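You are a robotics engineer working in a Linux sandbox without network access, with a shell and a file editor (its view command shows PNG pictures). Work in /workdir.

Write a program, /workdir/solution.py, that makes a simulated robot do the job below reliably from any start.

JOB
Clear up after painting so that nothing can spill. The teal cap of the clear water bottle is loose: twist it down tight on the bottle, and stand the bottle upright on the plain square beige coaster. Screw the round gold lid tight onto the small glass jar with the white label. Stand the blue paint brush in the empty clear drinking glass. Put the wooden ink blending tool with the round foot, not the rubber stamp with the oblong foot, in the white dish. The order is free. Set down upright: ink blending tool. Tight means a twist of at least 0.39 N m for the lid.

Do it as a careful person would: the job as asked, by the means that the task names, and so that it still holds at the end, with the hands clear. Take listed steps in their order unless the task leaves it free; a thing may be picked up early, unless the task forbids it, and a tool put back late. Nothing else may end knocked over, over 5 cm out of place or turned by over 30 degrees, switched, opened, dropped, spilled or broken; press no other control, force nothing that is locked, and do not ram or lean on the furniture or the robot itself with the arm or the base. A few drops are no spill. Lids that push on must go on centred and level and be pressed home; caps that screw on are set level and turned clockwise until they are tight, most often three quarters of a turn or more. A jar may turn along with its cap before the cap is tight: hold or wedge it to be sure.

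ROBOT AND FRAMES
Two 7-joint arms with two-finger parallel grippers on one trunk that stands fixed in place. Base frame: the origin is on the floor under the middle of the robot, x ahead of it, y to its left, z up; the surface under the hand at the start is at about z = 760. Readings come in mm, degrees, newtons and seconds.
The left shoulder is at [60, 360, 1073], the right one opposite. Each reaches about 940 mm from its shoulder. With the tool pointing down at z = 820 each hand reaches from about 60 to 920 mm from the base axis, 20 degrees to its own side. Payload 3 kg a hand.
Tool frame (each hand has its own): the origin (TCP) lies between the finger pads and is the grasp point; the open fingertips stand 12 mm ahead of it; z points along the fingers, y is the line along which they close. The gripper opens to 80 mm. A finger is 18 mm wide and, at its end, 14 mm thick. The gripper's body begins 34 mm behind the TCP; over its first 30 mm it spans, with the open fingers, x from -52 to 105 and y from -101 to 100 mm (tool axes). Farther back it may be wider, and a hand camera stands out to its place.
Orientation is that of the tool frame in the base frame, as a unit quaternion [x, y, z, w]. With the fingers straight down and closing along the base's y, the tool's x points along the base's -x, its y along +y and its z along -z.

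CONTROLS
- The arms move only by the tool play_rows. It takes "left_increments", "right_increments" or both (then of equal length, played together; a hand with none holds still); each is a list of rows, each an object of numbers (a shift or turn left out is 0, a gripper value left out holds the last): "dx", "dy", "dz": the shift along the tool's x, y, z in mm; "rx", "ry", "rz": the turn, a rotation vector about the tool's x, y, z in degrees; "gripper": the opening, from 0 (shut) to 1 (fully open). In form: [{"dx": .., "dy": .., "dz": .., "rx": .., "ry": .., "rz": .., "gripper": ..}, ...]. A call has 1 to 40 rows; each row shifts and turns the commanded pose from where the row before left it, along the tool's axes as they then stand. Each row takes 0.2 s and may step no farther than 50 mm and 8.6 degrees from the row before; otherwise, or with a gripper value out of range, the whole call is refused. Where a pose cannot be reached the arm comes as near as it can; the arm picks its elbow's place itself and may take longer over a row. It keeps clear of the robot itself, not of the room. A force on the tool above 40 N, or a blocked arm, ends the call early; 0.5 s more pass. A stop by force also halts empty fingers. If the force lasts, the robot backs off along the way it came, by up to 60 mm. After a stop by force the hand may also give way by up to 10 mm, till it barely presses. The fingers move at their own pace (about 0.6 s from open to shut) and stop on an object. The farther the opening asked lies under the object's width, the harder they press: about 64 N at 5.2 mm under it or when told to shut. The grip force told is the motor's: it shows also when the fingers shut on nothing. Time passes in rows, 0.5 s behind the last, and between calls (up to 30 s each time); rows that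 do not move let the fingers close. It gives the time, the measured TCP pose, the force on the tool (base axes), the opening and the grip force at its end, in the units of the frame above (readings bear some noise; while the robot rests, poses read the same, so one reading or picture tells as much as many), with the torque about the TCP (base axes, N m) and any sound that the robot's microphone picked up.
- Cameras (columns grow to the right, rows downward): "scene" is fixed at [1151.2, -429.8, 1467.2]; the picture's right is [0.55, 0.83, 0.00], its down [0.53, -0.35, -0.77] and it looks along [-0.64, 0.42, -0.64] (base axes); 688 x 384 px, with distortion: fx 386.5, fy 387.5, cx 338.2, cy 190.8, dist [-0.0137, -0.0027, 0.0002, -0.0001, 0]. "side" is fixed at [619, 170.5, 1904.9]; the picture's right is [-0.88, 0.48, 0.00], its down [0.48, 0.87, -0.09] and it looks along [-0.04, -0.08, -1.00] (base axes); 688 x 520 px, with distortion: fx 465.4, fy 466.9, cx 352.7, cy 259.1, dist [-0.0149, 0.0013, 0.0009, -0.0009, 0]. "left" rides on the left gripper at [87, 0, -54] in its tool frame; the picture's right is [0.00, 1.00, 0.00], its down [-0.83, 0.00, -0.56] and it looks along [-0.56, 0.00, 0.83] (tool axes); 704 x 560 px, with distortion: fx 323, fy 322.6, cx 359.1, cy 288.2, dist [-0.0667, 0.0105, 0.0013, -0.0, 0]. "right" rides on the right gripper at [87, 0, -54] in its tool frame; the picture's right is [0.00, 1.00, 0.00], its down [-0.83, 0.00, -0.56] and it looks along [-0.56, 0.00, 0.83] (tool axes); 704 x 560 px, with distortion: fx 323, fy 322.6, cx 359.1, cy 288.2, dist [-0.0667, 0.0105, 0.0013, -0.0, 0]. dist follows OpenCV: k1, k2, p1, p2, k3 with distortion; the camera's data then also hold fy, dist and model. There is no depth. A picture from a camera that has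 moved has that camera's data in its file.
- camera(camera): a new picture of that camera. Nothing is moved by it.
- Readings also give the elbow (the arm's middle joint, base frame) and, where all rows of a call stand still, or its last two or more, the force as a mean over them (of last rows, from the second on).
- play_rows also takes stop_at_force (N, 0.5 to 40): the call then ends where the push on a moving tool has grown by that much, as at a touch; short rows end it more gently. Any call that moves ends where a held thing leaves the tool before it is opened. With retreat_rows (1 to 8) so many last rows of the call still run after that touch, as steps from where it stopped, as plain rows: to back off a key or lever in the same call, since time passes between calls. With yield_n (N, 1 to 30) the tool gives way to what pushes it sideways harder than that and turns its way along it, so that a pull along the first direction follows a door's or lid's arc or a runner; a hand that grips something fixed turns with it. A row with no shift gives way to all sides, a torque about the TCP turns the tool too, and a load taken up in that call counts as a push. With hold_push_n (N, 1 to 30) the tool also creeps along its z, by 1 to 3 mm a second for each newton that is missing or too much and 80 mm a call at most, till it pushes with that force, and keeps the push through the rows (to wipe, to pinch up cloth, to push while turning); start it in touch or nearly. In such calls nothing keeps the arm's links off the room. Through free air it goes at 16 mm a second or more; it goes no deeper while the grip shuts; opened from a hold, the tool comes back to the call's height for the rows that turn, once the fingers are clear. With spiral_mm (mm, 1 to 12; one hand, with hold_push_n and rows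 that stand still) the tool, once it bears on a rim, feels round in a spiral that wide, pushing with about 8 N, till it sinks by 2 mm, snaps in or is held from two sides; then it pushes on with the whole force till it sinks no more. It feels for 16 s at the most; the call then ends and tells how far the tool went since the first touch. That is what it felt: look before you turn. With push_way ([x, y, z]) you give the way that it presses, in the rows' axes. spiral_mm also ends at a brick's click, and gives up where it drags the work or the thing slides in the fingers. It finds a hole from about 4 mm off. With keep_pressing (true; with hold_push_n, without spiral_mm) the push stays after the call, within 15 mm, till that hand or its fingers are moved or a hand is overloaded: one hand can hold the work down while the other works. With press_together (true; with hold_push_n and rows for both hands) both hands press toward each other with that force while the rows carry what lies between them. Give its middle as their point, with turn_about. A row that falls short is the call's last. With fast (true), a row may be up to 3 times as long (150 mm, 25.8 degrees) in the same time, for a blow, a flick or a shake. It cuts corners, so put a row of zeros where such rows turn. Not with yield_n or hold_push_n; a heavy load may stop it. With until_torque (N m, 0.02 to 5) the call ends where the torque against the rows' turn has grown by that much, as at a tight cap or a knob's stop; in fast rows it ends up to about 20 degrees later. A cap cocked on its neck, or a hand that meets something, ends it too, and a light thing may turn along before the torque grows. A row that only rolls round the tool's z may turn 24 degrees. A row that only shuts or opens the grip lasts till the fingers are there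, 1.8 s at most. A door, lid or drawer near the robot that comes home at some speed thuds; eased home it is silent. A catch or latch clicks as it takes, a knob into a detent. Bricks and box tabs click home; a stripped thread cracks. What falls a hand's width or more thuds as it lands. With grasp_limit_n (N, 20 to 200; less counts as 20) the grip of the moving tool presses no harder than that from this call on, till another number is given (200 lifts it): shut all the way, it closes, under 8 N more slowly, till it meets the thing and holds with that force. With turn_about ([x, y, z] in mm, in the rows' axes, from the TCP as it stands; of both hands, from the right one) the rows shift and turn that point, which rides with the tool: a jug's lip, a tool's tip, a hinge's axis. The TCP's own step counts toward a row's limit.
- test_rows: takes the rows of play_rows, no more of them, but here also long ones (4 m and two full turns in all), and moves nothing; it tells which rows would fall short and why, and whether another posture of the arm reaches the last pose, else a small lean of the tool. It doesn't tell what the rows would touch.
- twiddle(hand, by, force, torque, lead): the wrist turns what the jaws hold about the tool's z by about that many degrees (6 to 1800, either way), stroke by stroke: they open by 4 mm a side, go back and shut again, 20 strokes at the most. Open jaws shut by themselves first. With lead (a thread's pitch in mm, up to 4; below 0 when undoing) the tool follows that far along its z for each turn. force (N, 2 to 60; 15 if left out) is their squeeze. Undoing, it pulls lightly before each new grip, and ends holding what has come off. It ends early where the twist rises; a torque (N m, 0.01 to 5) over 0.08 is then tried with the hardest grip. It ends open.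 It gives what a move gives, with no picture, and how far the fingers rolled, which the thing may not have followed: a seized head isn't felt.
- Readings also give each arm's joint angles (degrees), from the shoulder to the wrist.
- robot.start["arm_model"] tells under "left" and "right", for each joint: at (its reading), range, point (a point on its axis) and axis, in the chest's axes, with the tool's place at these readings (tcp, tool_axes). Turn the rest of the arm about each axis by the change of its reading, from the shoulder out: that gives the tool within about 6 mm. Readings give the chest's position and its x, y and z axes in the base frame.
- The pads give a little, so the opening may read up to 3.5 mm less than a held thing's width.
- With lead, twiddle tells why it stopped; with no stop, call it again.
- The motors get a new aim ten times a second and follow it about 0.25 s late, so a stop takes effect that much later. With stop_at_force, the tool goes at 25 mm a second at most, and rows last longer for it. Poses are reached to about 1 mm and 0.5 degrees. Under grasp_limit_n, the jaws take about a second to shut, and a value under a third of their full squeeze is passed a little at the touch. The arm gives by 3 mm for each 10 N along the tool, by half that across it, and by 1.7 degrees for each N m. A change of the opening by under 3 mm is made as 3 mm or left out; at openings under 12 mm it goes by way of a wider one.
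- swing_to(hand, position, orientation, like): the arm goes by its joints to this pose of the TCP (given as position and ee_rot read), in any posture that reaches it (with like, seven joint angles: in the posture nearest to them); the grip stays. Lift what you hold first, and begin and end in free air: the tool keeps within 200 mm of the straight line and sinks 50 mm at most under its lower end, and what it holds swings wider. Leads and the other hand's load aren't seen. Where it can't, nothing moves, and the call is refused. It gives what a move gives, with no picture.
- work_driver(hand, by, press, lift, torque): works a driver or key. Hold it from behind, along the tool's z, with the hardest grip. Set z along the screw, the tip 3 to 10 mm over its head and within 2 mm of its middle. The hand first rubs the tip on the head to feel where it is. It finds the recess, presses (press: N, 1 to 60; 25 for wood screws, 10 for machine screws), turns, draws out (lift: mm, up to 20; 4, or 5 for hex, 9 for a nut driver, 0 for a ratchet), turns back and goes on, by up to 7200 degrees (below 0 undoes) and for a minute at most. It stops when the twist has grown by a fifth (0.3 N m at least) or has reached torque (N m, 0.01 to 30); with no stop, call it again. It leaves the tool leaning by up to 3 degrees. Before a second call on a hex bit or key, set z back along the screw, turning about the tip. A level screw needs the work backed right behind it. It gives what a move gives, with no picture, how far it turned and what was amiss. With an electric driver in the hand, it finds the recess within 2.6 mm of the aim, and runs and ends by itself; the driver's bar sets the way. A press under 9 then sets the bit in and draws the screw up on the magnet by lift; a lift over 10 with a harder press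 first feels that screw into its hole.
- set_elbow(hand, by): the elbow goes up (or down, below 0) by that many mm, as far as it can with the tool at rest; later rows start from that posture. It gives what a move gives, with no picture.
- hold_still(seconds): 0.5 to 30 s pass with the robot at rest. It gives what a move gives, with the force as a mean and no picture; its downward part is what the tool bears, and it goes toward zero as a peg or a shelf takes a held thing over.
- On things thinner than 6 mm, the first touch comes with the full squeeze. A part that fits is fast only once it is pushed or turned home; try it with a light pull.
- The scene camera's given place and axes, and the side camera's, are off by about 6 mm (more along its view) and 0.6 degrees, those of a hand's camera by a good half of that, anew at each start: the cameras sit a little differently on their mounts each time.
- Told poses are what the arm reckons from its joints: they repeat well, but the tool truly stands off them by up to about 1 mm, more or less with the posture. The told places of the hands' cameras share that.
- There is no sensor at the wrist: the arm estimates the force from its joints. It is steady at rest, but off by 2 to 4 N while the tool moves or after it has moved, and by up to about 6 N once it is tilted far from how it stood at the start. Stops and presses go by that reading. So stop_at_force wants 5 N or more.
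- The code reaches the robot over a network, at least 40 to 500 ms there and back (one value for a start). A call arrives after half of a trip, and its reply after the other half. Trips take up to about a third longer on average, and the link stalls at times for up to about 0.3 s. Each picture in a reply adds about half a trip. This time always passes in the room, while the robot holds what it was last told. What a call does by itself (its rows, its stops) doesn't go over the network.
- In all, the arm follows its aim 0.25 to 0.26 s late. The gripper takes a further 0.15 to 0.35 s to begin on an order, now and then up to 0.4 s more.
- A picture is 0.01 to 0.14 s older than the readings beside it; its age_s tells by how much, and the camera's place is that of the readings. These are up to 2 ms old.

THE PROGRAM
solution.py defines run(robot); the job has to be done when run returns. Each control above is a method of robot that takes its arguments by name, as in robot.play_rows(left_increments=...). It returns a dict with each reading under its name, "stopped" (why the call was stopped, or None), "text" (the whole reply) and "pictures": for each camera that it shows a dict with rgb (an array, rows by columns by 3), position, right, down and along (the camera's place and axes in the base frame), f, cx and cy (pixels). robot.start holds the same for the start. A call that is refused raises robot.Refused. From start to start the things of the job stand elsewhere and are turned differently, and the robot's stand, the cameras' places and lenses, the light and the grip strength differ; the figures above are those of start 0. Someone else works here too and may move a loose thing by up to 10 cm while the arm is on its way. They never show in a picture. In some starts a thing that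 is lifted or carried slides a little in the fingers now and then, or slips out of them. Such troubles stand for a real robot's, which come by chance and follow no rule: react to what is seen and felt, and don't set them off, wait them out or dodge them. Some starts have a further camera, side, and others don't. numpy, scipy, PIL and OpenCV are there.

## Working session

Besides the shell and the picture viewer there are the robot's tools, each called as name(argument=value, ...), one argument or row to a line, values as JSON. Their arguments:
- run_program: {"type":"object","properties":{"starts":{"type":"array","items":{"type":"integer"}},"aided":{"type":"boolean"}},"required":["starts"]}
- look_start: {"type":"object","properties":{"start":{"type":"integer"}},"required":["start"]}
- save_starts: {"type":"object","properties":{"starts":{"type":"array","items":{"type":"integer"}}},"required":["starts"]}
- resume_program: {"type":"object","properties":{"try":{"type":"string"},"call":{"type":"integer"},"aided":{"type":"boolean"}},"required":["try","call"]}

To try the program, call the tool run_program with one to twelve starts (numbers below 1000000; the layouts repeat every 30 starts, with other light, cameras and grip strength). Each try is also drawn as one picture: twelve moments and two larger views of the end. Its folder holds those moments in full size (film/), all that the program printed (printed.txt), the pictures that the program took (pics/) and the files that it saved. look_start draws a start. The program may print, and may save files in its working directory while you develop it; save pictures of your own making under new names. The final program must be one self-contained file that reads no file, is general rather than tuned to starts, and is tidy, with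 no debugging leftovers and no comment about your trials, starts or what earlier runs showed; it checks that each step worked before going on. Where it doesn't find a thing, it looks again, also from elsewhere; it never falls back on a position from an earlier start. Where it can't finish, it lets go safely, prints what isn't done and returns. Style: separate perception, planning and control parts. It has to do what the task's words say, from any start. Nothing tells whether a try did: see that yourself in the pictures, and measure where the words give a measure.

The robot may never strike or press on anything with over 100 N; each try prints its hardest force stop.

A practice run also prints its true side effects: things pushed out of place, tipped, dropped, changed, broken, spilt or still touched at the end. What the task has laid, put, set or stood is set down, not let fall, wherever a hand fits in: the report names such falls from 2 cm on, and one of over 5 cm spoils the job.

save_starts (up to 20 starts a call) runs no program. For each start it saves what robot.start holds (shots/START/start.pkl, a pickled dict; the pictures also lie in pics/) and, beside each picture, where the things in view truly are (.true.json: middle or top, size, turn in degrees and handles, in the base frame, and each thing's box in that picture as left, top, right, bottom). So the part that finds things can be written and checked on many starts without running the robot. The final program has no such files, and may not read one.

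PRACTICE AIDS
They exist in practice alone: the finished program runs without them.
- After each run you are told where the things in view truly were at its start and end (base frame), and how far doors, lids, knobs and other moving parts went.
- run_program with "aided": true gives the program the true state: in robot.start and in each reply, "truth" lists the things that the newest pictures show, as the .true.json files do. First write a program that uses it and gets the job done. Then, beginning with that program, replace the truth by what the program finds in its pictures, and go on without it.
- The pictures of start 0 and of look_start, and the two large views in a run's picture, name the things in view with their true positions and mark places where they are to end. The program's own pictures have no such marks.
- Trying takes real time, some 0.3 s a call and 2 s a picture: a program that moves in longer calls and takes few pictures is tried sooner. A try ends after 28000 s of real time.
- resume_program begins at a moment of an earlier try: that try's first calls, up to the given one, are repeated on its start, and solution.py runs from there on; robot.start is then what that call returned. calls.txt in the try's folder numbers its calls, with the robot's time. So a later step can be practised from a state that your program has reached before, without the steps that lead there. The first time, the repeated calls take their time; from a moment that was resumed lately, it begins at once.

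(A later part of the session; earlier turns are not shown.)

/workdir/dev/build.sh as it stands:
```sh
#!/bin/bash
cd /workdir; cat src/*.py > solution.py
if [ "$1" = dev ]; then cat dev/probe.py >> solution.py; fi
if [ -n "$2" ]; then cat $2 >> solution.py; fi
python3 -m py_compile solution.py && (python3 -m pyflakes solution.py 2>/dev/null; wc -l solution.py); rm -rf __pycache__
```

```bash
cd /workdir; sed -n 1,300p src/c_planning.py
```

```text
# ======================================================================================
# Planning
#
# A pose of a hand is (x, y, z, turn, lean). The hand's camera stands out toward the
# heading `turn`; the fingers point down, swung by `lean` toward that heading.
# ======================================================================================

SAFE_Z = 1010.0
HOVER = 62.0
GOOD_GAP = 22.0
LEAST_GAP = 4.0


def tool_axes(poses):
    """Rotation matrices whose columns are the tool's x, y and z."""
    poses = np.asarray(poses, float)
    side, lean = heading(poses[..., 3]), np.radians(poses[..., 4:5])
    x, z = np.cos(lean) * side + np.sin(lean) * UP, np.sin(lean) * side - np.cos(lean) * UP
    return np.stack([x, np.cross(z, x), z], -1)


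def shifted(poses, by=(0.0, 0.0, 0.0), turn=0.0, lean=0.0):
    poses = np.array(poses, float)
    poses[..., :3] += by
    poses[..., 3] += turn
    poses[..., 4] += lean
    return poses


def at_height(poses, z):
    poses = np.array(poses, float)
    poses[..., 2] = z
    return poses


def safe_height(pose):
    """How high the TCP has to be for a hand of this lean to pass over everything."""
    return SAFE_Z + abs(pose[4]) / 2


def backed_off(poses, distance):
    return shifted(poses, -distance * tool_axes(poses)[..., 2])


class Arm:
    """Kinematics of one arm, from the robot's own description."""

    def __init__(self, model, chest, chest_axes):
        chest, chest_axes = np.array(chest, float), np.array(chest_axes, float)
        self.rest = np.radians(model["at"])
        self.limits = np.radians(model["range"])
        self.points = chest + np.array(model["point"]) @ chest_axes
        self.axes = unit(np.array(model["axis"]) @ chest_axes)
        self.tcp = chest + np.array(model["tcp"]) @ chest_axes
        self.tool = (np.array(model["tool_axes"]) @ chest_axes).T
        self.rest_pose = np.array([*self.tcp, np.degrees(np.arctan2(self.tool[1, 0], self.tool[0, 0])) % 360, 0])

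    def forward(self, joints):
        """Joint points, joint axes, TCP and tool axes for each row of joint angles (radians)."""
        turn, shift = np.tile(np.eye(3), (len(joints), 1, 1)), np.zeros((len(joints), 3))
        points, axes = [], []
        for point, axis, angle in zip(self.points, self.axes, (joints - self.rest).T):
            points.append(turn @ point + shift)
            axes.append(turn @ axis)
            cross = np.cross(np.eye(3), axis)
            turn = turn @ (np.eye(3) + np.sin(angle)[:, None, None] * cross
                           + (1 - np.cos(angle))[:, None, None] * (cross @ cross))
            shift = points[-1] - turn @ point
        return np.stack(points, 1), np.stack(axes, 1), turn @ self.tcp + shift, turn @ self.tool

    def solve(self, poses):
        """Joint angles on going from rest to each pose, and whether it is reached with ease."""
        joints = np.tile(self.rest, (len(poses), 1))
        for share in (*np.linspace(0.1, 1, 10), 1, 1, 1, 1):
            aim = self.rest_pose + share * (poses - self.rest_pose)
            points, axes, tcp, tool = self.forward(joints)
            twist = np.cross(tool, tool_axes(aim), axis=1).sum(2) / 2
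            error = np.hstack([(aim[:, :3] - tcp) / 400, twist])
            rates = np.concatenate([np.cross(axes, tcp[:, None] - points) / 400, axes], 2)
            step = rates @ np.linalg.solve(rates.transpose(0, 2, 1) @ rates + 1e-3 * np.eye(6), error[..., None])
            joints = joints + step[..., 0].clip(-0.6, 0.6)
        room = np.minimum(joints - self.limits[:, 0], self.limits[:, 1] - joints).min(1)
        stretch = np.linalg.norm(points[:, 4] - points[:, 0], axis=1)
        return joints, (np.linalg.norm(error, axis=1) < 0.004) & (room > np.radians(3)) & (stretch < 703)


# Things as upright prisms: half length, half width, rounding, height.
SOLIDS = {
    "bottle": ((0, 0, 28, 127), (0, 0, 22, 142), (0, 0, 16, 178)),
    "lid": ((0, 0, 23.5, 15),),
    "jar": ((0, 0, 28, 66), (0, 0, 24, 88)),
    "closed jar": ((0, 0, 28, 66), (0, 0, 24, 94)),
    "tool": ((0, 0, 17, 27), (0, 0, 11, 77)),
    "stamp": ((26, 16, 0, 20), (0, 0, 15, 64)),
    "glass": ((0, 0, 36, 100),),
    "coaster": ((45, 45, 0, 4),),
    "dish": ((55, 37.5, 10, 32),),
    "brush": ((96, 0, 4.5, 9),),
    "standing brush": ((0, 0, 80, 205),),
    "fallen tool": ((22, 0, 17, 35),),
    "fallen bottle": ((62, 0, 28, 56),),
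}
BULKY_HEIGHT, COVERED_HEIGHT = 32.0, 65.0
LID_DEPTH, HOOK_LEAN = 8.5, 12.0
SUPPORT = {"coaster": 4.0, "dish": 7.0, "glass": 9.0, "jar": 79.5}

# How a thing is taken from above: TCP over its foot, its width there, the opening
# to come with, the squeeze, the leans that may be used, and the radius of its foot.
Grip = namedtuple("Grip", "height width opening force leans foot")
GRIPS = {
    "bottle": Grip(168.0, 32.0, 56.0, 60.0, (0, -15, 15, -30, 30), 28.0),
    "lid": Grip(15.5, 47.0, 66.0, 45.0, (0,), 23.5),
    "closed jar": Grip(90.0, 47.0, 66.0, 50.0, (0, -15, 15, -30, 30), 28.0),
    "tool": Grip(58.0, 21.0, 46.0, 30.0, (0, -15, 15, -30, 30), 17.0),
    "brush": Grip(0.0, 8.0, 28.0, 30.0, (0, 15, 28), 4.5),
    "fallen tool": Grip(0.0, 21.0, 40.0, 45.0, (15, 28, 45, 58), 17.0),
    "fallen bottle": Grip(31.0, 56.0, 80.0, 60.0, (7,), 28.0),
}


def balls(xs, ys, zs, radius):
    return combinations(xs, ys, zs, (radius,))


CAMERA, CAMERA_WAY = (87.0, 0.0, -54.0), (-0.56, 0.0, 0.83)

# The hand as balls (x, y, z, radius) in the tool frame.
HAND_BALLS = np.vstack([
    balls((-9, 9), np.linspace(-92, 92, 12), (-44,), 10), balls((0,), np.linspace(-80, 80, 9), (-62, -84), 24),
    balls((-47,), (-10, 10), (-51, -75), 8), balls((-38,), (0,), (-63,), 17),
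    balls((93,), (0,), (-67,), 22), balls((45, 62), (0,), (-86,), 10),
    balls((0,), (0,), (-137,), 49), balls((0,), (-78, 78), (-125,), 22)])


def finger_balls(opening):
    sides = np.array([-1, 1])
    return np.vstack([balls((-4, 4), sides * (opening / 2 + 7), (5,), 8),
                      balls((0,), sides * (opening / 2 + 9), (-8,), 10),
                      balls((0,), sides * (opening / 2 + 15), (-24,), 13)])


def outside(points, sighting, solid):
    """Level distance of points from a thing's prism."""
    own = (points[..., :2] - sighting[:2]) @ heading([sighting.yaw, sighting.yaw + 90])[:, :2].T
    return np.linalg.norm(np.maximum(np.abs(own) - solid[:2], 0), axis=-1) - solid[2]


def merits_of(gaps, costs):
    return np.where(gaps >= LEAST_GAP, np.minimum(gaps, GOOD_GAP) - costs, -np.inf)


def best_of(poses, gaps, costs):
    """The pose with the most room for the least cost, and its merit."""
    merits = merits_of(gaps, costs)
    return poses[np.argmax(merits)], float(merits.max())


def best_plan(options):
    """Of options (merit, ...), the rest of the best one, or None."""
    merit, *plan = max(options, key=lambda option: option[0], default=(-np.inf,))
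    return plan if np.isfinite(merit) else None


class Scene:
    """What stands where on the table, and how much room that leaves the arms.

    `failures` lists the hands and poses at which a move has gone wrong.
    """

    def __init__(self, arms, failures, things, grid, bare, covered, bulky):
        self.arms, self.failures, self.things = arms, failures, things
        own = np.zeros_like(bare)
        for name, sighting in things.items():
            own |= outside(grid, sighting, SOLIDS[name][0]) < 14
        table = ndimage.binary_closing(np.maximum.accumulate(bare, axis=0), np.ones((1, 45)))
        self.distances = {name: ndimage.distance_transform_edt(~np.pad(mask, 1, constant_values=True)) * MAP_CELL
                          for name, mask in (("taken", ~(bare | own & table)), ("covered", covered & ~own),
                                             ("bulky", bulky & ~own))}

    def support(self, name):
        """How high over the table a thing stands."""
        for base in ("coaster", "dish"):
            if base != name and base in self.things:
                if outside(np.array(self.things[name]), self.things[base], SOLIDS[base][0]) <= 0:
                    return SUPPORT[base]
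        return 0.0

    def distance_to(self, name, points):
        cells = np.rint((points[..., :2] - (AREA[0][0], AREA[1][0])) / MAP_CELL).astype(int) + 1
        cells = np.clip(cells, 0, np.array(self.distances[name].shape) - 1)
        return self.distances[name][cells[..., 0], cells[..., 1]]

    def room_at(self, points, ignore=()):
        """Radius of bare table around each point."""
        room = self.distance_to("taken", points)
        for name, sighting in self.things.items():
            if name not in ignore:
                room = np.minimum(room, outside(points, sighting, SOLIDS[name][0]))
        return room

    def free_spots(self, radius, ignore=()):
        spots = level_grid(AREA, 30.0, 0).reshape(-1, 3)
        return spots[self.room_at(spots, ignore) > radius]

    def _body(self, hand, poses, own):
        """Balls of the wrist, the hand and `own` at each pose; which are the wrist's; what is in reach."""
        arm = self.arms[hand]
        joints, reached = arm.solve(poses)
        points, axes, tcp, tool = arm.forward(joints)
        wrist, inward = points[:, 5], -np.sign(arm.points[0, 1] * arm.axes[5, 1])
        to_elbow = unit(points[:, 3] - wrist)
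        links = np.stack([tcp - 190 * tool[..., 2], tcp - 240 * tool[..., 2], wrist, wrist + 70 * to_elbow,
                          wrist + 150 * to_elbow, wrist + 85 * inward * axes[:, 5]], 1)
        own = np.vstack([HAND_BALLS, own])
        centres = np.concatenate([links, poses[:, None, :3] + own[:, :3] @ tool_axes(poses).transpose(0, 2, 1)], 1)
        radii = np.tile(np.concatenate([(53, 53, 58, 60, 64, 48), own[:, 3]]), (len(poses), 1))
        rigid = links.shape[1] + len(HAND_BALLS)
        reached &= (centres[..., 2] - radii)[:, :rigid].min(1) > TABLE + 3
        reached &= (centres[..., 0] + radii).max(1) < AREA[0][1] + 15
        # A wrist that is nearly straight may lie to any side of the hand.
        radii[:, 2:6] += np.interp(np.abs(np.degrees(joints[:, 5:6])), (5, 35), (55, 0))
        return centres, radii, np.arange(radii.shape[1]) < links.shape[1], reached

    def _obstacles(self, centres, of_wrist, ignore):
        """Level distance of the centres from each obstacle, with the obstacle's top."""
        yield self.distance_to("bulky", centres), TABLE + BULKY_HEIGHT
        yield np.where(of_wrist, self.distance_to("covered", centres), np.inf), TABLE + COVERED_HEIGHT
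        in_dish = any(self.support(name) == SUPPORT["dish"] for name in ignore if name in self.things)
        for name in self.things.keys() - set(ignore):
            for solid in SOLIDS[name]:
                aside = outside(centres, self.things[name], solid)
                yield np.abs(aside + 1) if in_dish and name == "dish" else aside.clip(0), TABLE + solid[3]

    def gaps(self, hand, poses, opening, ignore=()):
        """Least distance of the arm from any obstacle at each pose; -inf out of reach."""
        centres, radii, of_wrist, reached = self._body(hand, poses, finger_balls(opening))
        reached &= self.arms[hand].solve(at_height(poses, np.maximum(poses[:, 2], SAFE_Z)))[1]
        least = np.min([(np.hypot(aside, (centres[..., 2] - top).clip(0)) - radii).min(1)
                        for aside, top in self._obstacles(centres, of_wrist, ignore)], 0)
        for failed in (pose for own, pose in self.failures if own == hand):
            alike = (np.abs(poses - failed)[:, [0, 1, 3]] < (50, 50, 25)).all(1)
            least[alike] = np.minimum(least[alike], LEAST_GAP)
        return np.where(reached, least, -np.inf)

    def low_way(self, hand, start, end, name, load_balls):
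        """Poses that carry a thing from over `start` to over `end`, no higher than need be.

        Should the thing slip out, it has not far to fall, and the fingertips pass over it.
        """
        margin, count = 18.0, 36
        level = min(start[2], end[2])
        start, end = at_height(start, level), at_height(end, level)
        share = np.linspace(0, 1, count)[:, None]
        detours = np.pad(combinations(*[np.arange(-200, 201, 50)] * 2), ((0, 0), (0, 3)))
        ways = start + share * (end - start) + np.sin(np.pi * share) * detours[:, None]
        own = np.vstack([finger_balls(GRIPS[name].width), load_balls])
        centres, radii, of_wrist, reached = self._body(hand, ways.reshape(-1, 5), own)
        lows = centres[..., 2] - radii
        lifts = [np.where(aside < radii + margin, top + margin - lows, 0).max(1)
                 for aside, top in self._obstacles(centres, of_wrist, (name,))]
        lift = np.max(lifts + [TABLE + margin - lows.min(1)], 0).reshape(len(ways), count)
        ways[..., 2] += ndimage.maximum_filter1d(lift, 5, axis=1)
        ways[..., 2] = ways[..., 2].clip(TABLE + SOLIDS[name][-1][3] + 15)
        off_table = (self.distance_to("taken", ways) == 0) * 60
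        steps = np.linalg.norm(np.gradient(ways[..., :2], axis=1), axis=-1) + 2
        costs = (steps * (25 + ways[..., 2] - level + off_table)).sum(1)
        return ways[np.argmin(costs + 1e7 * (~reached).reshape(len(ways), count).sum(1))]


TURNS = np.arange(-60.0, 421.0, 10.0)


def ring_of_poses(place, height, lean):
    return combinations((place[0],), (place[1],), (TABLE + height,), TURNS, (lean,))


def rated_poses(scene, hand, name, place, support, lean):
    """The poses in which a hand may hold a round thing that stands at a place, and their merits."""
    poses = ring_of_poses(place, support + GRIPS[name].height, lean)
    gaps = scene.gaps(hand, poses, GRIPS[name].opening, (name,))
    reach = apart(place, scene.arms[hand].points[0])
    return poses, merits_of(gaps, np.abs(TURNS - 180) / 60 + abs(lean) / 10 + reach / 200)


def spin_costs(wanted_turn):
    return np.abs(TURNS - wanted_turn) / 15


def plan_pose(scene, hand, name, place, support, lean, wanted_turn):
    """The best of the rated poses near a turn, and its merit."""
    poses, merits = rated_poses(scene, hand, name, place, support, lean)
    merits = merits - spin_costs(wanted_turn)
    return poses[np.argmax(merits)], float(merits.max())


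def plan_transfer(scene, name, place, support=0.0, spin=0.0):
    """The hand and grasp that take a round thing to a place and turn it by about `spin`, or None."""
    options = []
    for hand, lean in itertools.product(HANDS, GRIPS[name].leans):
        grasps, here = rated_poses(scene, hand, name, scene.things[name], scene.support(name), lean)
```

```bash
cd /workdir; sed -n 301,540p src/c_planning.py; cat dev/probe.py; cat dev/sm.sh
```

```text
        there = rated_poses(scene, hand, name, place, support, lean)[1]
        merits = here + (there - spin_costs(TURNS[:, None] + spin)).max(1)
        options.append((merits.max(), hand, grasps[np.argmax(merits)]))
    return best_plan(options)


def plan_relay(scene, name, radius):
    """A roomy spot that both arms reach, or None."""
    spots = scene.free_spots(radius, (name,))
    for arm in scene.arms.values():
        poses = np.hstack([at_height(spots, TABLE + 60), np.tile((180, 0), (len(spots), 1))])
        spots = spots[arm.solve(poses)[1]]
    return spots[np.argmax(scene.room_at(spots, (name,)))] if len(spots) else None


def plan_view(scene, hand, point, pose, aside=0.0, onward=None):
    """The pose nearest to this one from which the hand's camera looks at a point, or None.

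    The point is to lie `aside` of the fingers, and the way to the pose `onward` in reach.
    """
    changes = combinations(*[np.arange(-105, 106, 35)] * 2, (0,), (-50, -25, 0, 25, 50), (-15, 0, 15))
    poses = pose + changes[np.argsort(np.linalg.norm(changes, axis=1))]
    rays = np.einsum("ni,nij->nj", point - poses[:, :3], tool_axes(poses)) - CAMERA
    poses = poses[(unit(rays) @ CAMERA_WAY > 0.88) & (np.abs(rays[:, 1]) >= aside)]
    for share in (0.0,) if onward is None else (0.0, 0.25, 0.5, 0.75):
        poses = poses[scene.arms[hand].solve(poses + share * (onward - poses) if share else poses)[1]]
    return poses[0] if len(poses) else None


# How far one hand alone runs a cap down. The jar is light and creeps round under it, so it gets less.
ROLLS = {"bottle": 230.0, "lid": 120.0}


def plan_roll(scene, hand, name, place, height):
    """A clockwise roll of an upright hand over a cap, as long as there is room: its first pose and its angle."""
    poses = ring_of_poses(place, height, 0)
    runs, count = ndimage.label(scene.gaps(hand, poses, GRIPS[name].opening, (name, "jar")) > 9)
    if not count:
        return None, 0.0
    run = poses[runs == np.argmax(np.bincount(runs)[1:]) + 1]
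    angle = min(float(run[-1, 3] - run[0, 3]), ROLLS[name])
    return shifted(run.mean(0), turn=angle / 2), angle


def plan_cap_roll(scene):
    """The hand that can roll the bottle's cap farthest, its first pose and the angle, or None."""
    options, bottle = [], scene.things["bottle"]
    for hand in HANDS:
        first, angle = plan_roll(scene, hand, "bottle", bottle, scene.support("bottle") + GRIPS["bottle"].height)
        if angle >= 40:
            options.append((angle - apart(bottle, scene.arms[hand].points[0]) / 10, hand, first, angle))
    return best_plan(options)


def plan_lid(scene):
    """The hand and grasp that take the lid to the jar and can roll it on, or None."""
    options = []
    for hand in HANDS:
        grasps, merits = rated_poses(scene, hand, "lid", scene.things["lid"], scene.support("lid"), 0.0)
        angle = plan_roll(scene, hand, "lid", scene.things["jar"], SUPPORT["jar"] + GRIPS["lid"].height)[1]
        if angle >= 70:
            reach = apart(scene.things["jar"], scene.arms[hand].points[0])
            options.append((merits.max() + angle / 10 - reach / 100, hand, grasps[np.argmax(merits)]))
    return best_plan(options)


def hooking_way(seat, lean):
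    """Poses that tip the held lid, hook its low side over the jar's neck, draw it in and level it again."""
    height, low_side = GRIPS["lid"].height, -np.sign(lean) * heading(seat[3])
    on_rim = shifted(seat, (LID_DEPTH - height) * UP)
    stations = ((4.5, 7.0, 1.0), (4.5, 2.5, 1.0), (-3.5, 2.5, 1.0), (-3.5, -0.5, 1.0), (-2.5, -3.0, 0.3), (0, -4.0, 0))
    return backed_off([shifted(on_rim, aside * low_side + over * UP, lean=share * lean)
                       for aside, over, share in stations], height)


def plan_hooking(scene, hand, seat):
    """Two ways to hook the lid on, the roomier one first."""
    ways = [hooking_way(seat, lean) for lean in (HOOK_LEAN, -HOOK_LEAN)]
    return sorted(ways, key=lambda way: -min(scene.gaps(hand, way, GRIPS["lid"].width, ("lid", "jar")).min(), GOOD_GAP))


# One hand holds the vessel from the side, its camera up. The other leans away from that
# camera and twists the cap between the turns `first` and `last`.
Hold = namedtuple("Hold", "holder pose first last merit")
HOLD_HEIGHTS = {"closed jar": (54.0,), "bottle": (75.0, 100.0)}
HOLD_LEAN, TWIST_LEAN, HOLD_SHORT, HOLD_APPROACH = 83.0, -30.0, 3.0, 42.0


def plan_holds(scene, name, places, support=0.0):
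    """For each place, the best way to tighten the vessel there (its merit is -inf if there is none)."""
    places = np.asarray(places, float)[:, :2]
    best = [Hold(None, None, 0.0, 0.0, -np.inf)] * len(places)

    def poses_at(height, turns, lean):
        poses = np.zeros((len(places), len(turns), 5))
        poses[..., :2], poses[..., 2:] = places[:, None], combinations((TABLE + support + height,), turns, (lean,))
        return poses

    def gaps(hand, poses, opening):
        return scene.gaps(hand, poses.reshape(-1, 5), opening, (name,)).reshape(poses.shape[:2])

    for holder, across in (("right", 90.0), ("left", 270.0)):
        turns = across + np.arange(-80, 81, 10)
        twist = gaps(OTHER[holder], poses_at(GRIPS[name].height, turns, TWIST_LEAN), GRIPS[name].opening)
        for height in HOLD_HEIGHTS[name]:
            poses = backed_off(poses_at(height, turns[3:-3], HOLD_LEAN), HOLD_SHORT)
            hold = np.minimum(gaps(holder, poses, 80), gaps(holder, backed_off(poses, HOLD_APPROACH), 80))
            for low, high in ((-3, 3), (-2, 2), (-3, 0), (0, 3)):
                stroke_gaps = [twist[:, 3 + step:len(turns) - 3 + step] for step in range(low, high + 1)]
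                costs = np.abs(turns[3:-3] - across) / 15 + (6 - high + low)
                for index, room in enumerate(np.min(stroke_gaps + [hold], 0)):
                    pose, merit = best_of(poses[index], room - 4, costs)
                    if merit > best[index].merit:
                        best[index] = Hold(holder, pose, pose[3] + 10 * high, pose[3] + 10 * low, merit)
    return best


def plan_hold(scene, name):
    """The best way to tighten the vessel where it stands."""
    return plan_holds(scene, name, [scene.things[name][:2]], scene.support(name))[0]


def plan_workplace(scene, name):
    """The nearest spot to which a vessel can be taken and where both hands have room, or None."""
    spots = scene.free_spots(55.0, (name,))
    distances = np.linalg.norm(spots[:, :2] - scene.things[name][:2], axis=1)
    nearest = np.argsort(distances)[:140]
    merits = np.array([hold.merit for hold in plan_holds(scene, name, spots[nearest])]) - distances[nearest] / 25
    for index in np.argsort(-merits)[:8]:
        if np.isfinite(merits[index]) and plan_transfer(scene, name, spots[nearest[index]]):
            return spots[nearest[index]]
    return None


def lying_grasps(scene, name, offsets, leans):
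    """Poses that pinch a lying thing at these offsets along it; a lean over 0 tips the hand toward its top."""
    thing, poses = scene.things[name], []
    for offset, lean, half_turns in itertools.product(offsets, leans, range(-3, 4)):
        tip = 12 * np.cos(np.radians(lean)) + 8.5 * np.sin(np.radians(lean))
        height = TABLE + scene.support(name) + max(tip + 1.8, GRIPS[name].height)
        place = (thing.x, thing.y, height) + offset * heading(thing.yaw)
        poses.append((*place, thing.yaw % 360 + 180 * half_turns, lean if half_turns % 2 else -lean))
    return np.array([pose for pose in poses if TURNS[0] <= pose[3] <= TURNS[-1]])


def axis_in_hand(scene, name, grasp):
    """The axis of a lying thing in the frame of the tool that takes it."""
    thing, (foot, way) = scene.things[name], LYING[name]
    foot, above = placed(np.array([foot, foot + way]), np.array([thing[:3]]))[0] + scene.support(name) * UP
    return Axis((foot - grasp[:3]) @ tool_axes(grasp), (above - foot) @ tool_axes(grasp))


def standing_poses(place, support, held, slant=0.0):
    """The poses that put the foot of a held axis on a place, slanting away from the hand."""
    lean = np.degrees(np.arctan2(held.way[0], -held.way[2]))
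    poses = ring_of_poses(place, support, lean - np.sign(lean) * slant)
    return shifted(poses, -tool_axes(poses) @ held.foot)


def plan_righting(scene, name):
    """A hand, a grasp and a pose that stand a fallen thing up on a bare spot, or None."""
    thing, grip, options = scene.things[name], GRIPS[name], []
    grasps = lying_grasps(scene, name, (21,) if name == "fallen tool" else (0,), grip.leans)
    spots = sorted(scene.free_spots(48.0, (name,)), key=lambda spot: apart(spot, thing))[:60:3]
    for hand in HANDS if spots else ():
        for grasp, gap in zip(grasps, scene.gaps(hand, grasps, grip.opening, (name,))):
            if gap >= LEAST_GAP:
                poses = np.vstack([standing_poses(spot, 0.0, axis_in_hand(scene, name, grasp)) for spot in spots])
                costs = np.linalg.norm((poses - grasp)[:, [0, 1, 3]], axis=1) / 25
                pose, merit = best_of(poses, scene.gaps(hand, poses, grip.opening, (name,)), costs)
                options.append((merit + min(gap, GOOD_GAP) - abs(abs(grasp[4]) - 35) / 10, hand, grasp, pose))
    return best_plan(options)


BRUSH_SLANT, OVER_GLASS = 17.0, 185.0


def plan_standing(scene, hand, held):
    """The pose that stands the held brush in the glass, and its merit."""
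    poses = standing_poses(scene.things["glass"], SUPPORT["glass"], held, BRUSH_SLANT)
    poses = shifted(poses, -13 * np.sign(held.way[0]) * heading(poses[:, 3]))
    gaps = np.minimum(*[scene.gaps(hand, option, 50.0, ("brush",)) for option in (poses, backed_off(poses, 30))])
    gaps[~scene.arms[hand].solve(shifted(poses, OVER_GLASS * UP))[1]] = -np.inf
    middle = poses[np.isfinite(gaps), 3].mean() if np.isfinite(gaps).any() else 0.0
    return best_of(poses, gaps, np.abs(poses[:, 3] - middle) / 40)


def plan_glass_view(scene, hand, held):
    """A pose from which the hand looks past the brush that it holds at the glass, or None."""
    standing, merit = plan_standing(scene, hand, held)
    rim = np.array([*scene.things["glass"][:2], TABLE + SOLIDS["glass"][0][3]])
    over = shifted(standing, OVER_GLASS * UP)
    return plan_view(scene, hand, rim, np.append(over[:4], 20.0), 70.0, over) if np.isfinite(merit) else None


def plan_brush(scene):
    """The hand and grasp that take the brush to the glass, or None."""
    options = []
    brush = scene.things["brush"]
    grasps = lying_grasps(scene, "brush", (25, 40, 62), GRIPS["brush"].leans)
    for hand in HANDS:
        for grasp, gap in zip(grasps, scene.gaps(hand, grasps, GRIPS["brush"].opening, ("brush",))):
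            if gap >= LEAST_GAP:
                merit = min(gap, GOOD_GAP) + plan_standing(scene, hand, axis_in_hand(scene, "brush", grasp))[1]
                options.append((merit - abs(abs(grasp[4]) - 15) / 4 - apart(grasp, brush) / 8, hand, grasp))
    for merit, hand, grasp in sorted(options, key=lambda option: -option[0]):
        if np.isfinite(merit) and plan_glass_view(scene, hand, axis_in_hand(scene, "brush", grasp)) is not None:
            return hand, grasp
    return None


def plan_brush_relay(scene):
    """A hand, a grasp and a pose that lay the brush where it can be taken to the glass, or None."""
    brush, opening = scene.things["brush"], GRIPS["brush"].opening
    grasps = lying_grasps(scene, "brush", (10, 35, -15, -40, 62, -65), (0,))
    spots = scene.free_spots(35.0, ("brush",))
    lays = np.array([(x, y, yaw) for x, y, _ in spots for yaw in brush.yaw + np.arange(-180, 181, 30)])
    room = scene.room_at(placed(stroke(-100, 100, 0, 9)[0], lays), ("brush",)).min(1)
    costs = np.abs(lays[:, 1]) + np.abs(lays[:, 2] - brush.yaw) / 3 - 2 * room.clip(0, 70)
    lays = lays[room > 22][np.argsort(costs[room > 22])]
    for hand in sorted(HANDS, key=lambda hand: apart(scene.arms[hand].points[0], brush)):
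        grasp, merit = best_of(grasps, scene.gaps(hand, grasps, opening, ("brush",)),
                               np.linalg.norm(grasps[:, :2] - brush[:2], axis=1) / 8 + np.abs(grasps[:, 3] - 180) / 60)
        if not np.isfinite(merit) or not len(lays):
            continue
        poses = np.tile(grasp, (len(lays), 1))
        poses[:, :2] = lays[:, :2] + (grasp[:2] - brush[:2]) @ heading(brush.yaw)[:2] * heading(lays[:, 2])[:, :2]
        poses[:, 3] += lays[:, 2] - brush.yaw
        for index in np.flatnonzero(scene.gaps(hand, poses, opening, ("brush",)) > 15)[:60]:
            trial = copy.copy(scene)
            trial.things = dict(scene.things, brush=Sighting(*lays[index], 1.0))
            if plan_brush(trial):
                return hand, grasp, poses[index]
    return None




# ---------------- DEV PROBE ----------------
import sys as _sys, time as _time, traceback as _tb
_N={'water bottle':'bottle','chipboard blank':'coaster','clip jar':'jar','paint brush':'brush','ink blending tool':'tool','sponge dish':'dish','brush water glass':'glass','rubber stamp':'stamp'}
_LOG=[None]; _T={}
def _log(*a): print(*a,file=_LOG[0],flush=True)
def _f(v,n=1): return ' '.join('%.*f'%(n,x) for x in v)
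def _truth(o):
    tr=o.get('truth') or []
    if isinstance(tr,dict): tr=tr.get('things',[])
    out=[]
    for t in tr:
        if 'centre' not in t: continue
        n=_N.get(t['name'],t['name'])
        if n=='lid' and t['size'][0]<40: n='cap'
        if n.startswith(('ink pad','chipboard div')): n+=str(round(t['centre'][1]/25))
        v=(*t['centre'],t.get('yaw',0),t.get('tilt',0))
        if n not in _T or max(abs(a-b) for a,b in zip(v,_T[n]))>0.5:
            if n in _T or n in _N.values() or n in('lid','cap'): out.append('%s(%s)'%(n,_f(v,0)))
            _T[n]=v
    return ' '.join(out)
class _Spy:
    def __init__(s,r): s.r=r; s.start=r.start; s.Refused=r.Refused; s.n=0; _log('START',_truth(r.start))
    def __getattr__(s,name):
        def call(**k):
            o=getattr(s.r,name)(**k); s.n+=1
            st=[f.name for f in _tb.extract_stack() if f.name not in('call','play','follow','move_all','run','<module>','<genexpr>','view')][-2:]
            hs=[h for h in HANDS if h+'_increments' in k or k.get('camera')==h or k.get('hand')==h]
            txt=[]
            for h in hs:
                if h+'_position' not in o: continue
                A=Rotation.from_quat(o[h+'_ee_rot']).as_matrix()
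                txt.append('%s[%s|%s] F%s Tz%.2f/%.2f o%.1f'%(h[0].upper(),_f(o[h+'_position']),_f(np.degrees([np.arctan2(A[0,1],-A[1,1])%(2*np.pi),np.arctan2(A[2,0],-A[2,2])]),0),_f(o[h+'_ft_force'],0),o[h+'_wrist_torque'][2],o[OTHER[h]+'_wrist_torque'][2],o[h+'_opening'])+(' J'+_f(o[h+'_joint angles'],0) if len(k.get(h+'_increments',[0]*99))>9 else ''))
            extra=[l[:130] for l in o['text'].split('\n') if l and not l.startswith(('left_','right_','chest','time_s')) and 'allow a turn' not in l and 'stops so far' not in l and name!='camera']
            extra=['TOUCH' if 'as much as was asked' in l else l for l in extra]
            _log(s.n,'%.0fs'%o.get('time_s',0),'.'.join(st),'CAM' if name=='camera' else '',*txt,_truth(o),*(['!!']+extra if extra else []))
            return o
        return call
_find=find
def find(kind,views,near=None,within=np.inf,**k):
    r=_find(kind,views,near,within,**k)
    if near is not None or r is None:
        t=_T.get({'closed jar':'lid','bottle':'cap'}.get(kind,kind))
        if near is not None and within!=15: _log('  FIND',kind,r and _f(r[:3])+' s%.2f'%r.score,'err '+_f((r.x-t[0],r.y-t[1])) if r and t else '')
    return r
_find_all=find_all
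def find_all(views,*a,**k):
    t0=_time.process_time(); r=_find_all(views,*a,**k); out=[]
    for n,s in r.items():
        t=_T.get({'closed jar':'lid','bottle':'cap'}.get(n,n))
        out.append('%s(%s s%.2f%s)'%(n,_f(s[:3] if n in('brush',) else s[:2],0),s.score,' e%.1f'%apart(s,t) if t else ''))
    _log('  SURVEY',len(views),' '.join(out),'%.0fs'%(_time.process_time()-t0)); return r
_ti=Trouble.__init__
def _tinit(s,m): _ti(s,m); _log('  TROUBLE',m)
Trouble.__init__=_tinit
_run=run
def run(robot):
    _LOG[0]=open('log.txt','w')
    _run(_Spy(robot))
MOST_ATTEMPTS=4; MOST_STEPS=14
#!/bin/bash
# summary of notable log lines
for d in "$@"; do echo "== $d"; awk '/^[0-9]/{n=$1} /FIND/{sub(/^ *FIND /,""); sub(/ [-0-9.]+ [-0-9.]+ [-0-9.]+ s/," s"); sub(/ err /,"|"); printf "%s:%s; ",n,$0} END{print ""}' $d/log.txt; grep -E 'TROUBLE|!!' $d/log.txt | grep -vE '!! TOUCH$|torque grew' | cut -c1-330; done
```

```bash
cd /workdir; dev/sm.sh runs/017_start44 | cut -c1-600 | head -20; cat runs/017_start44/printed.txt; dev/build.sh dev
```

```text
== runs/017_start44
15:fallen tool s0.35 ; 42:tool s0.91|-1.5 -0.2; 48:dish s0.77|-2.2 -0.7; 67:fallen bottle s0.70 ; 91:bottle s0.82|-0.7 1.1; 102:bottle s0.94|0.0 -1.4; 107:bottle s0.84|-0.2 0.8; 131:bottle s0.96|-2.9 -0.9; 137:coaster s0.79|-1.7 -1.2; 174:lid s0.96|0.0 0.2; 179:jar s0.97|-0.0 1.9; 193:closed jar s0.89|0.4 0.4; 204:closed jar s0.93|-0.7 1.4; 210:closed jar s0.86|-2.0 0.2; 242:closed jar s0.96|-0.5 -0.1; 266:brush s0.87|1.5 -2.4; 291:brush s0.96|-0.9 0.9; 299:glass s1.00|-0.9 -0.2; 
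  TROUBLE the tool had to be stood up
  TROUBLE the bottle had to be stood up
Looking again, because the tool had to be stood up.
Looking again, because the bottle had to be stood up.
The job is done.
1714 solution.py
```

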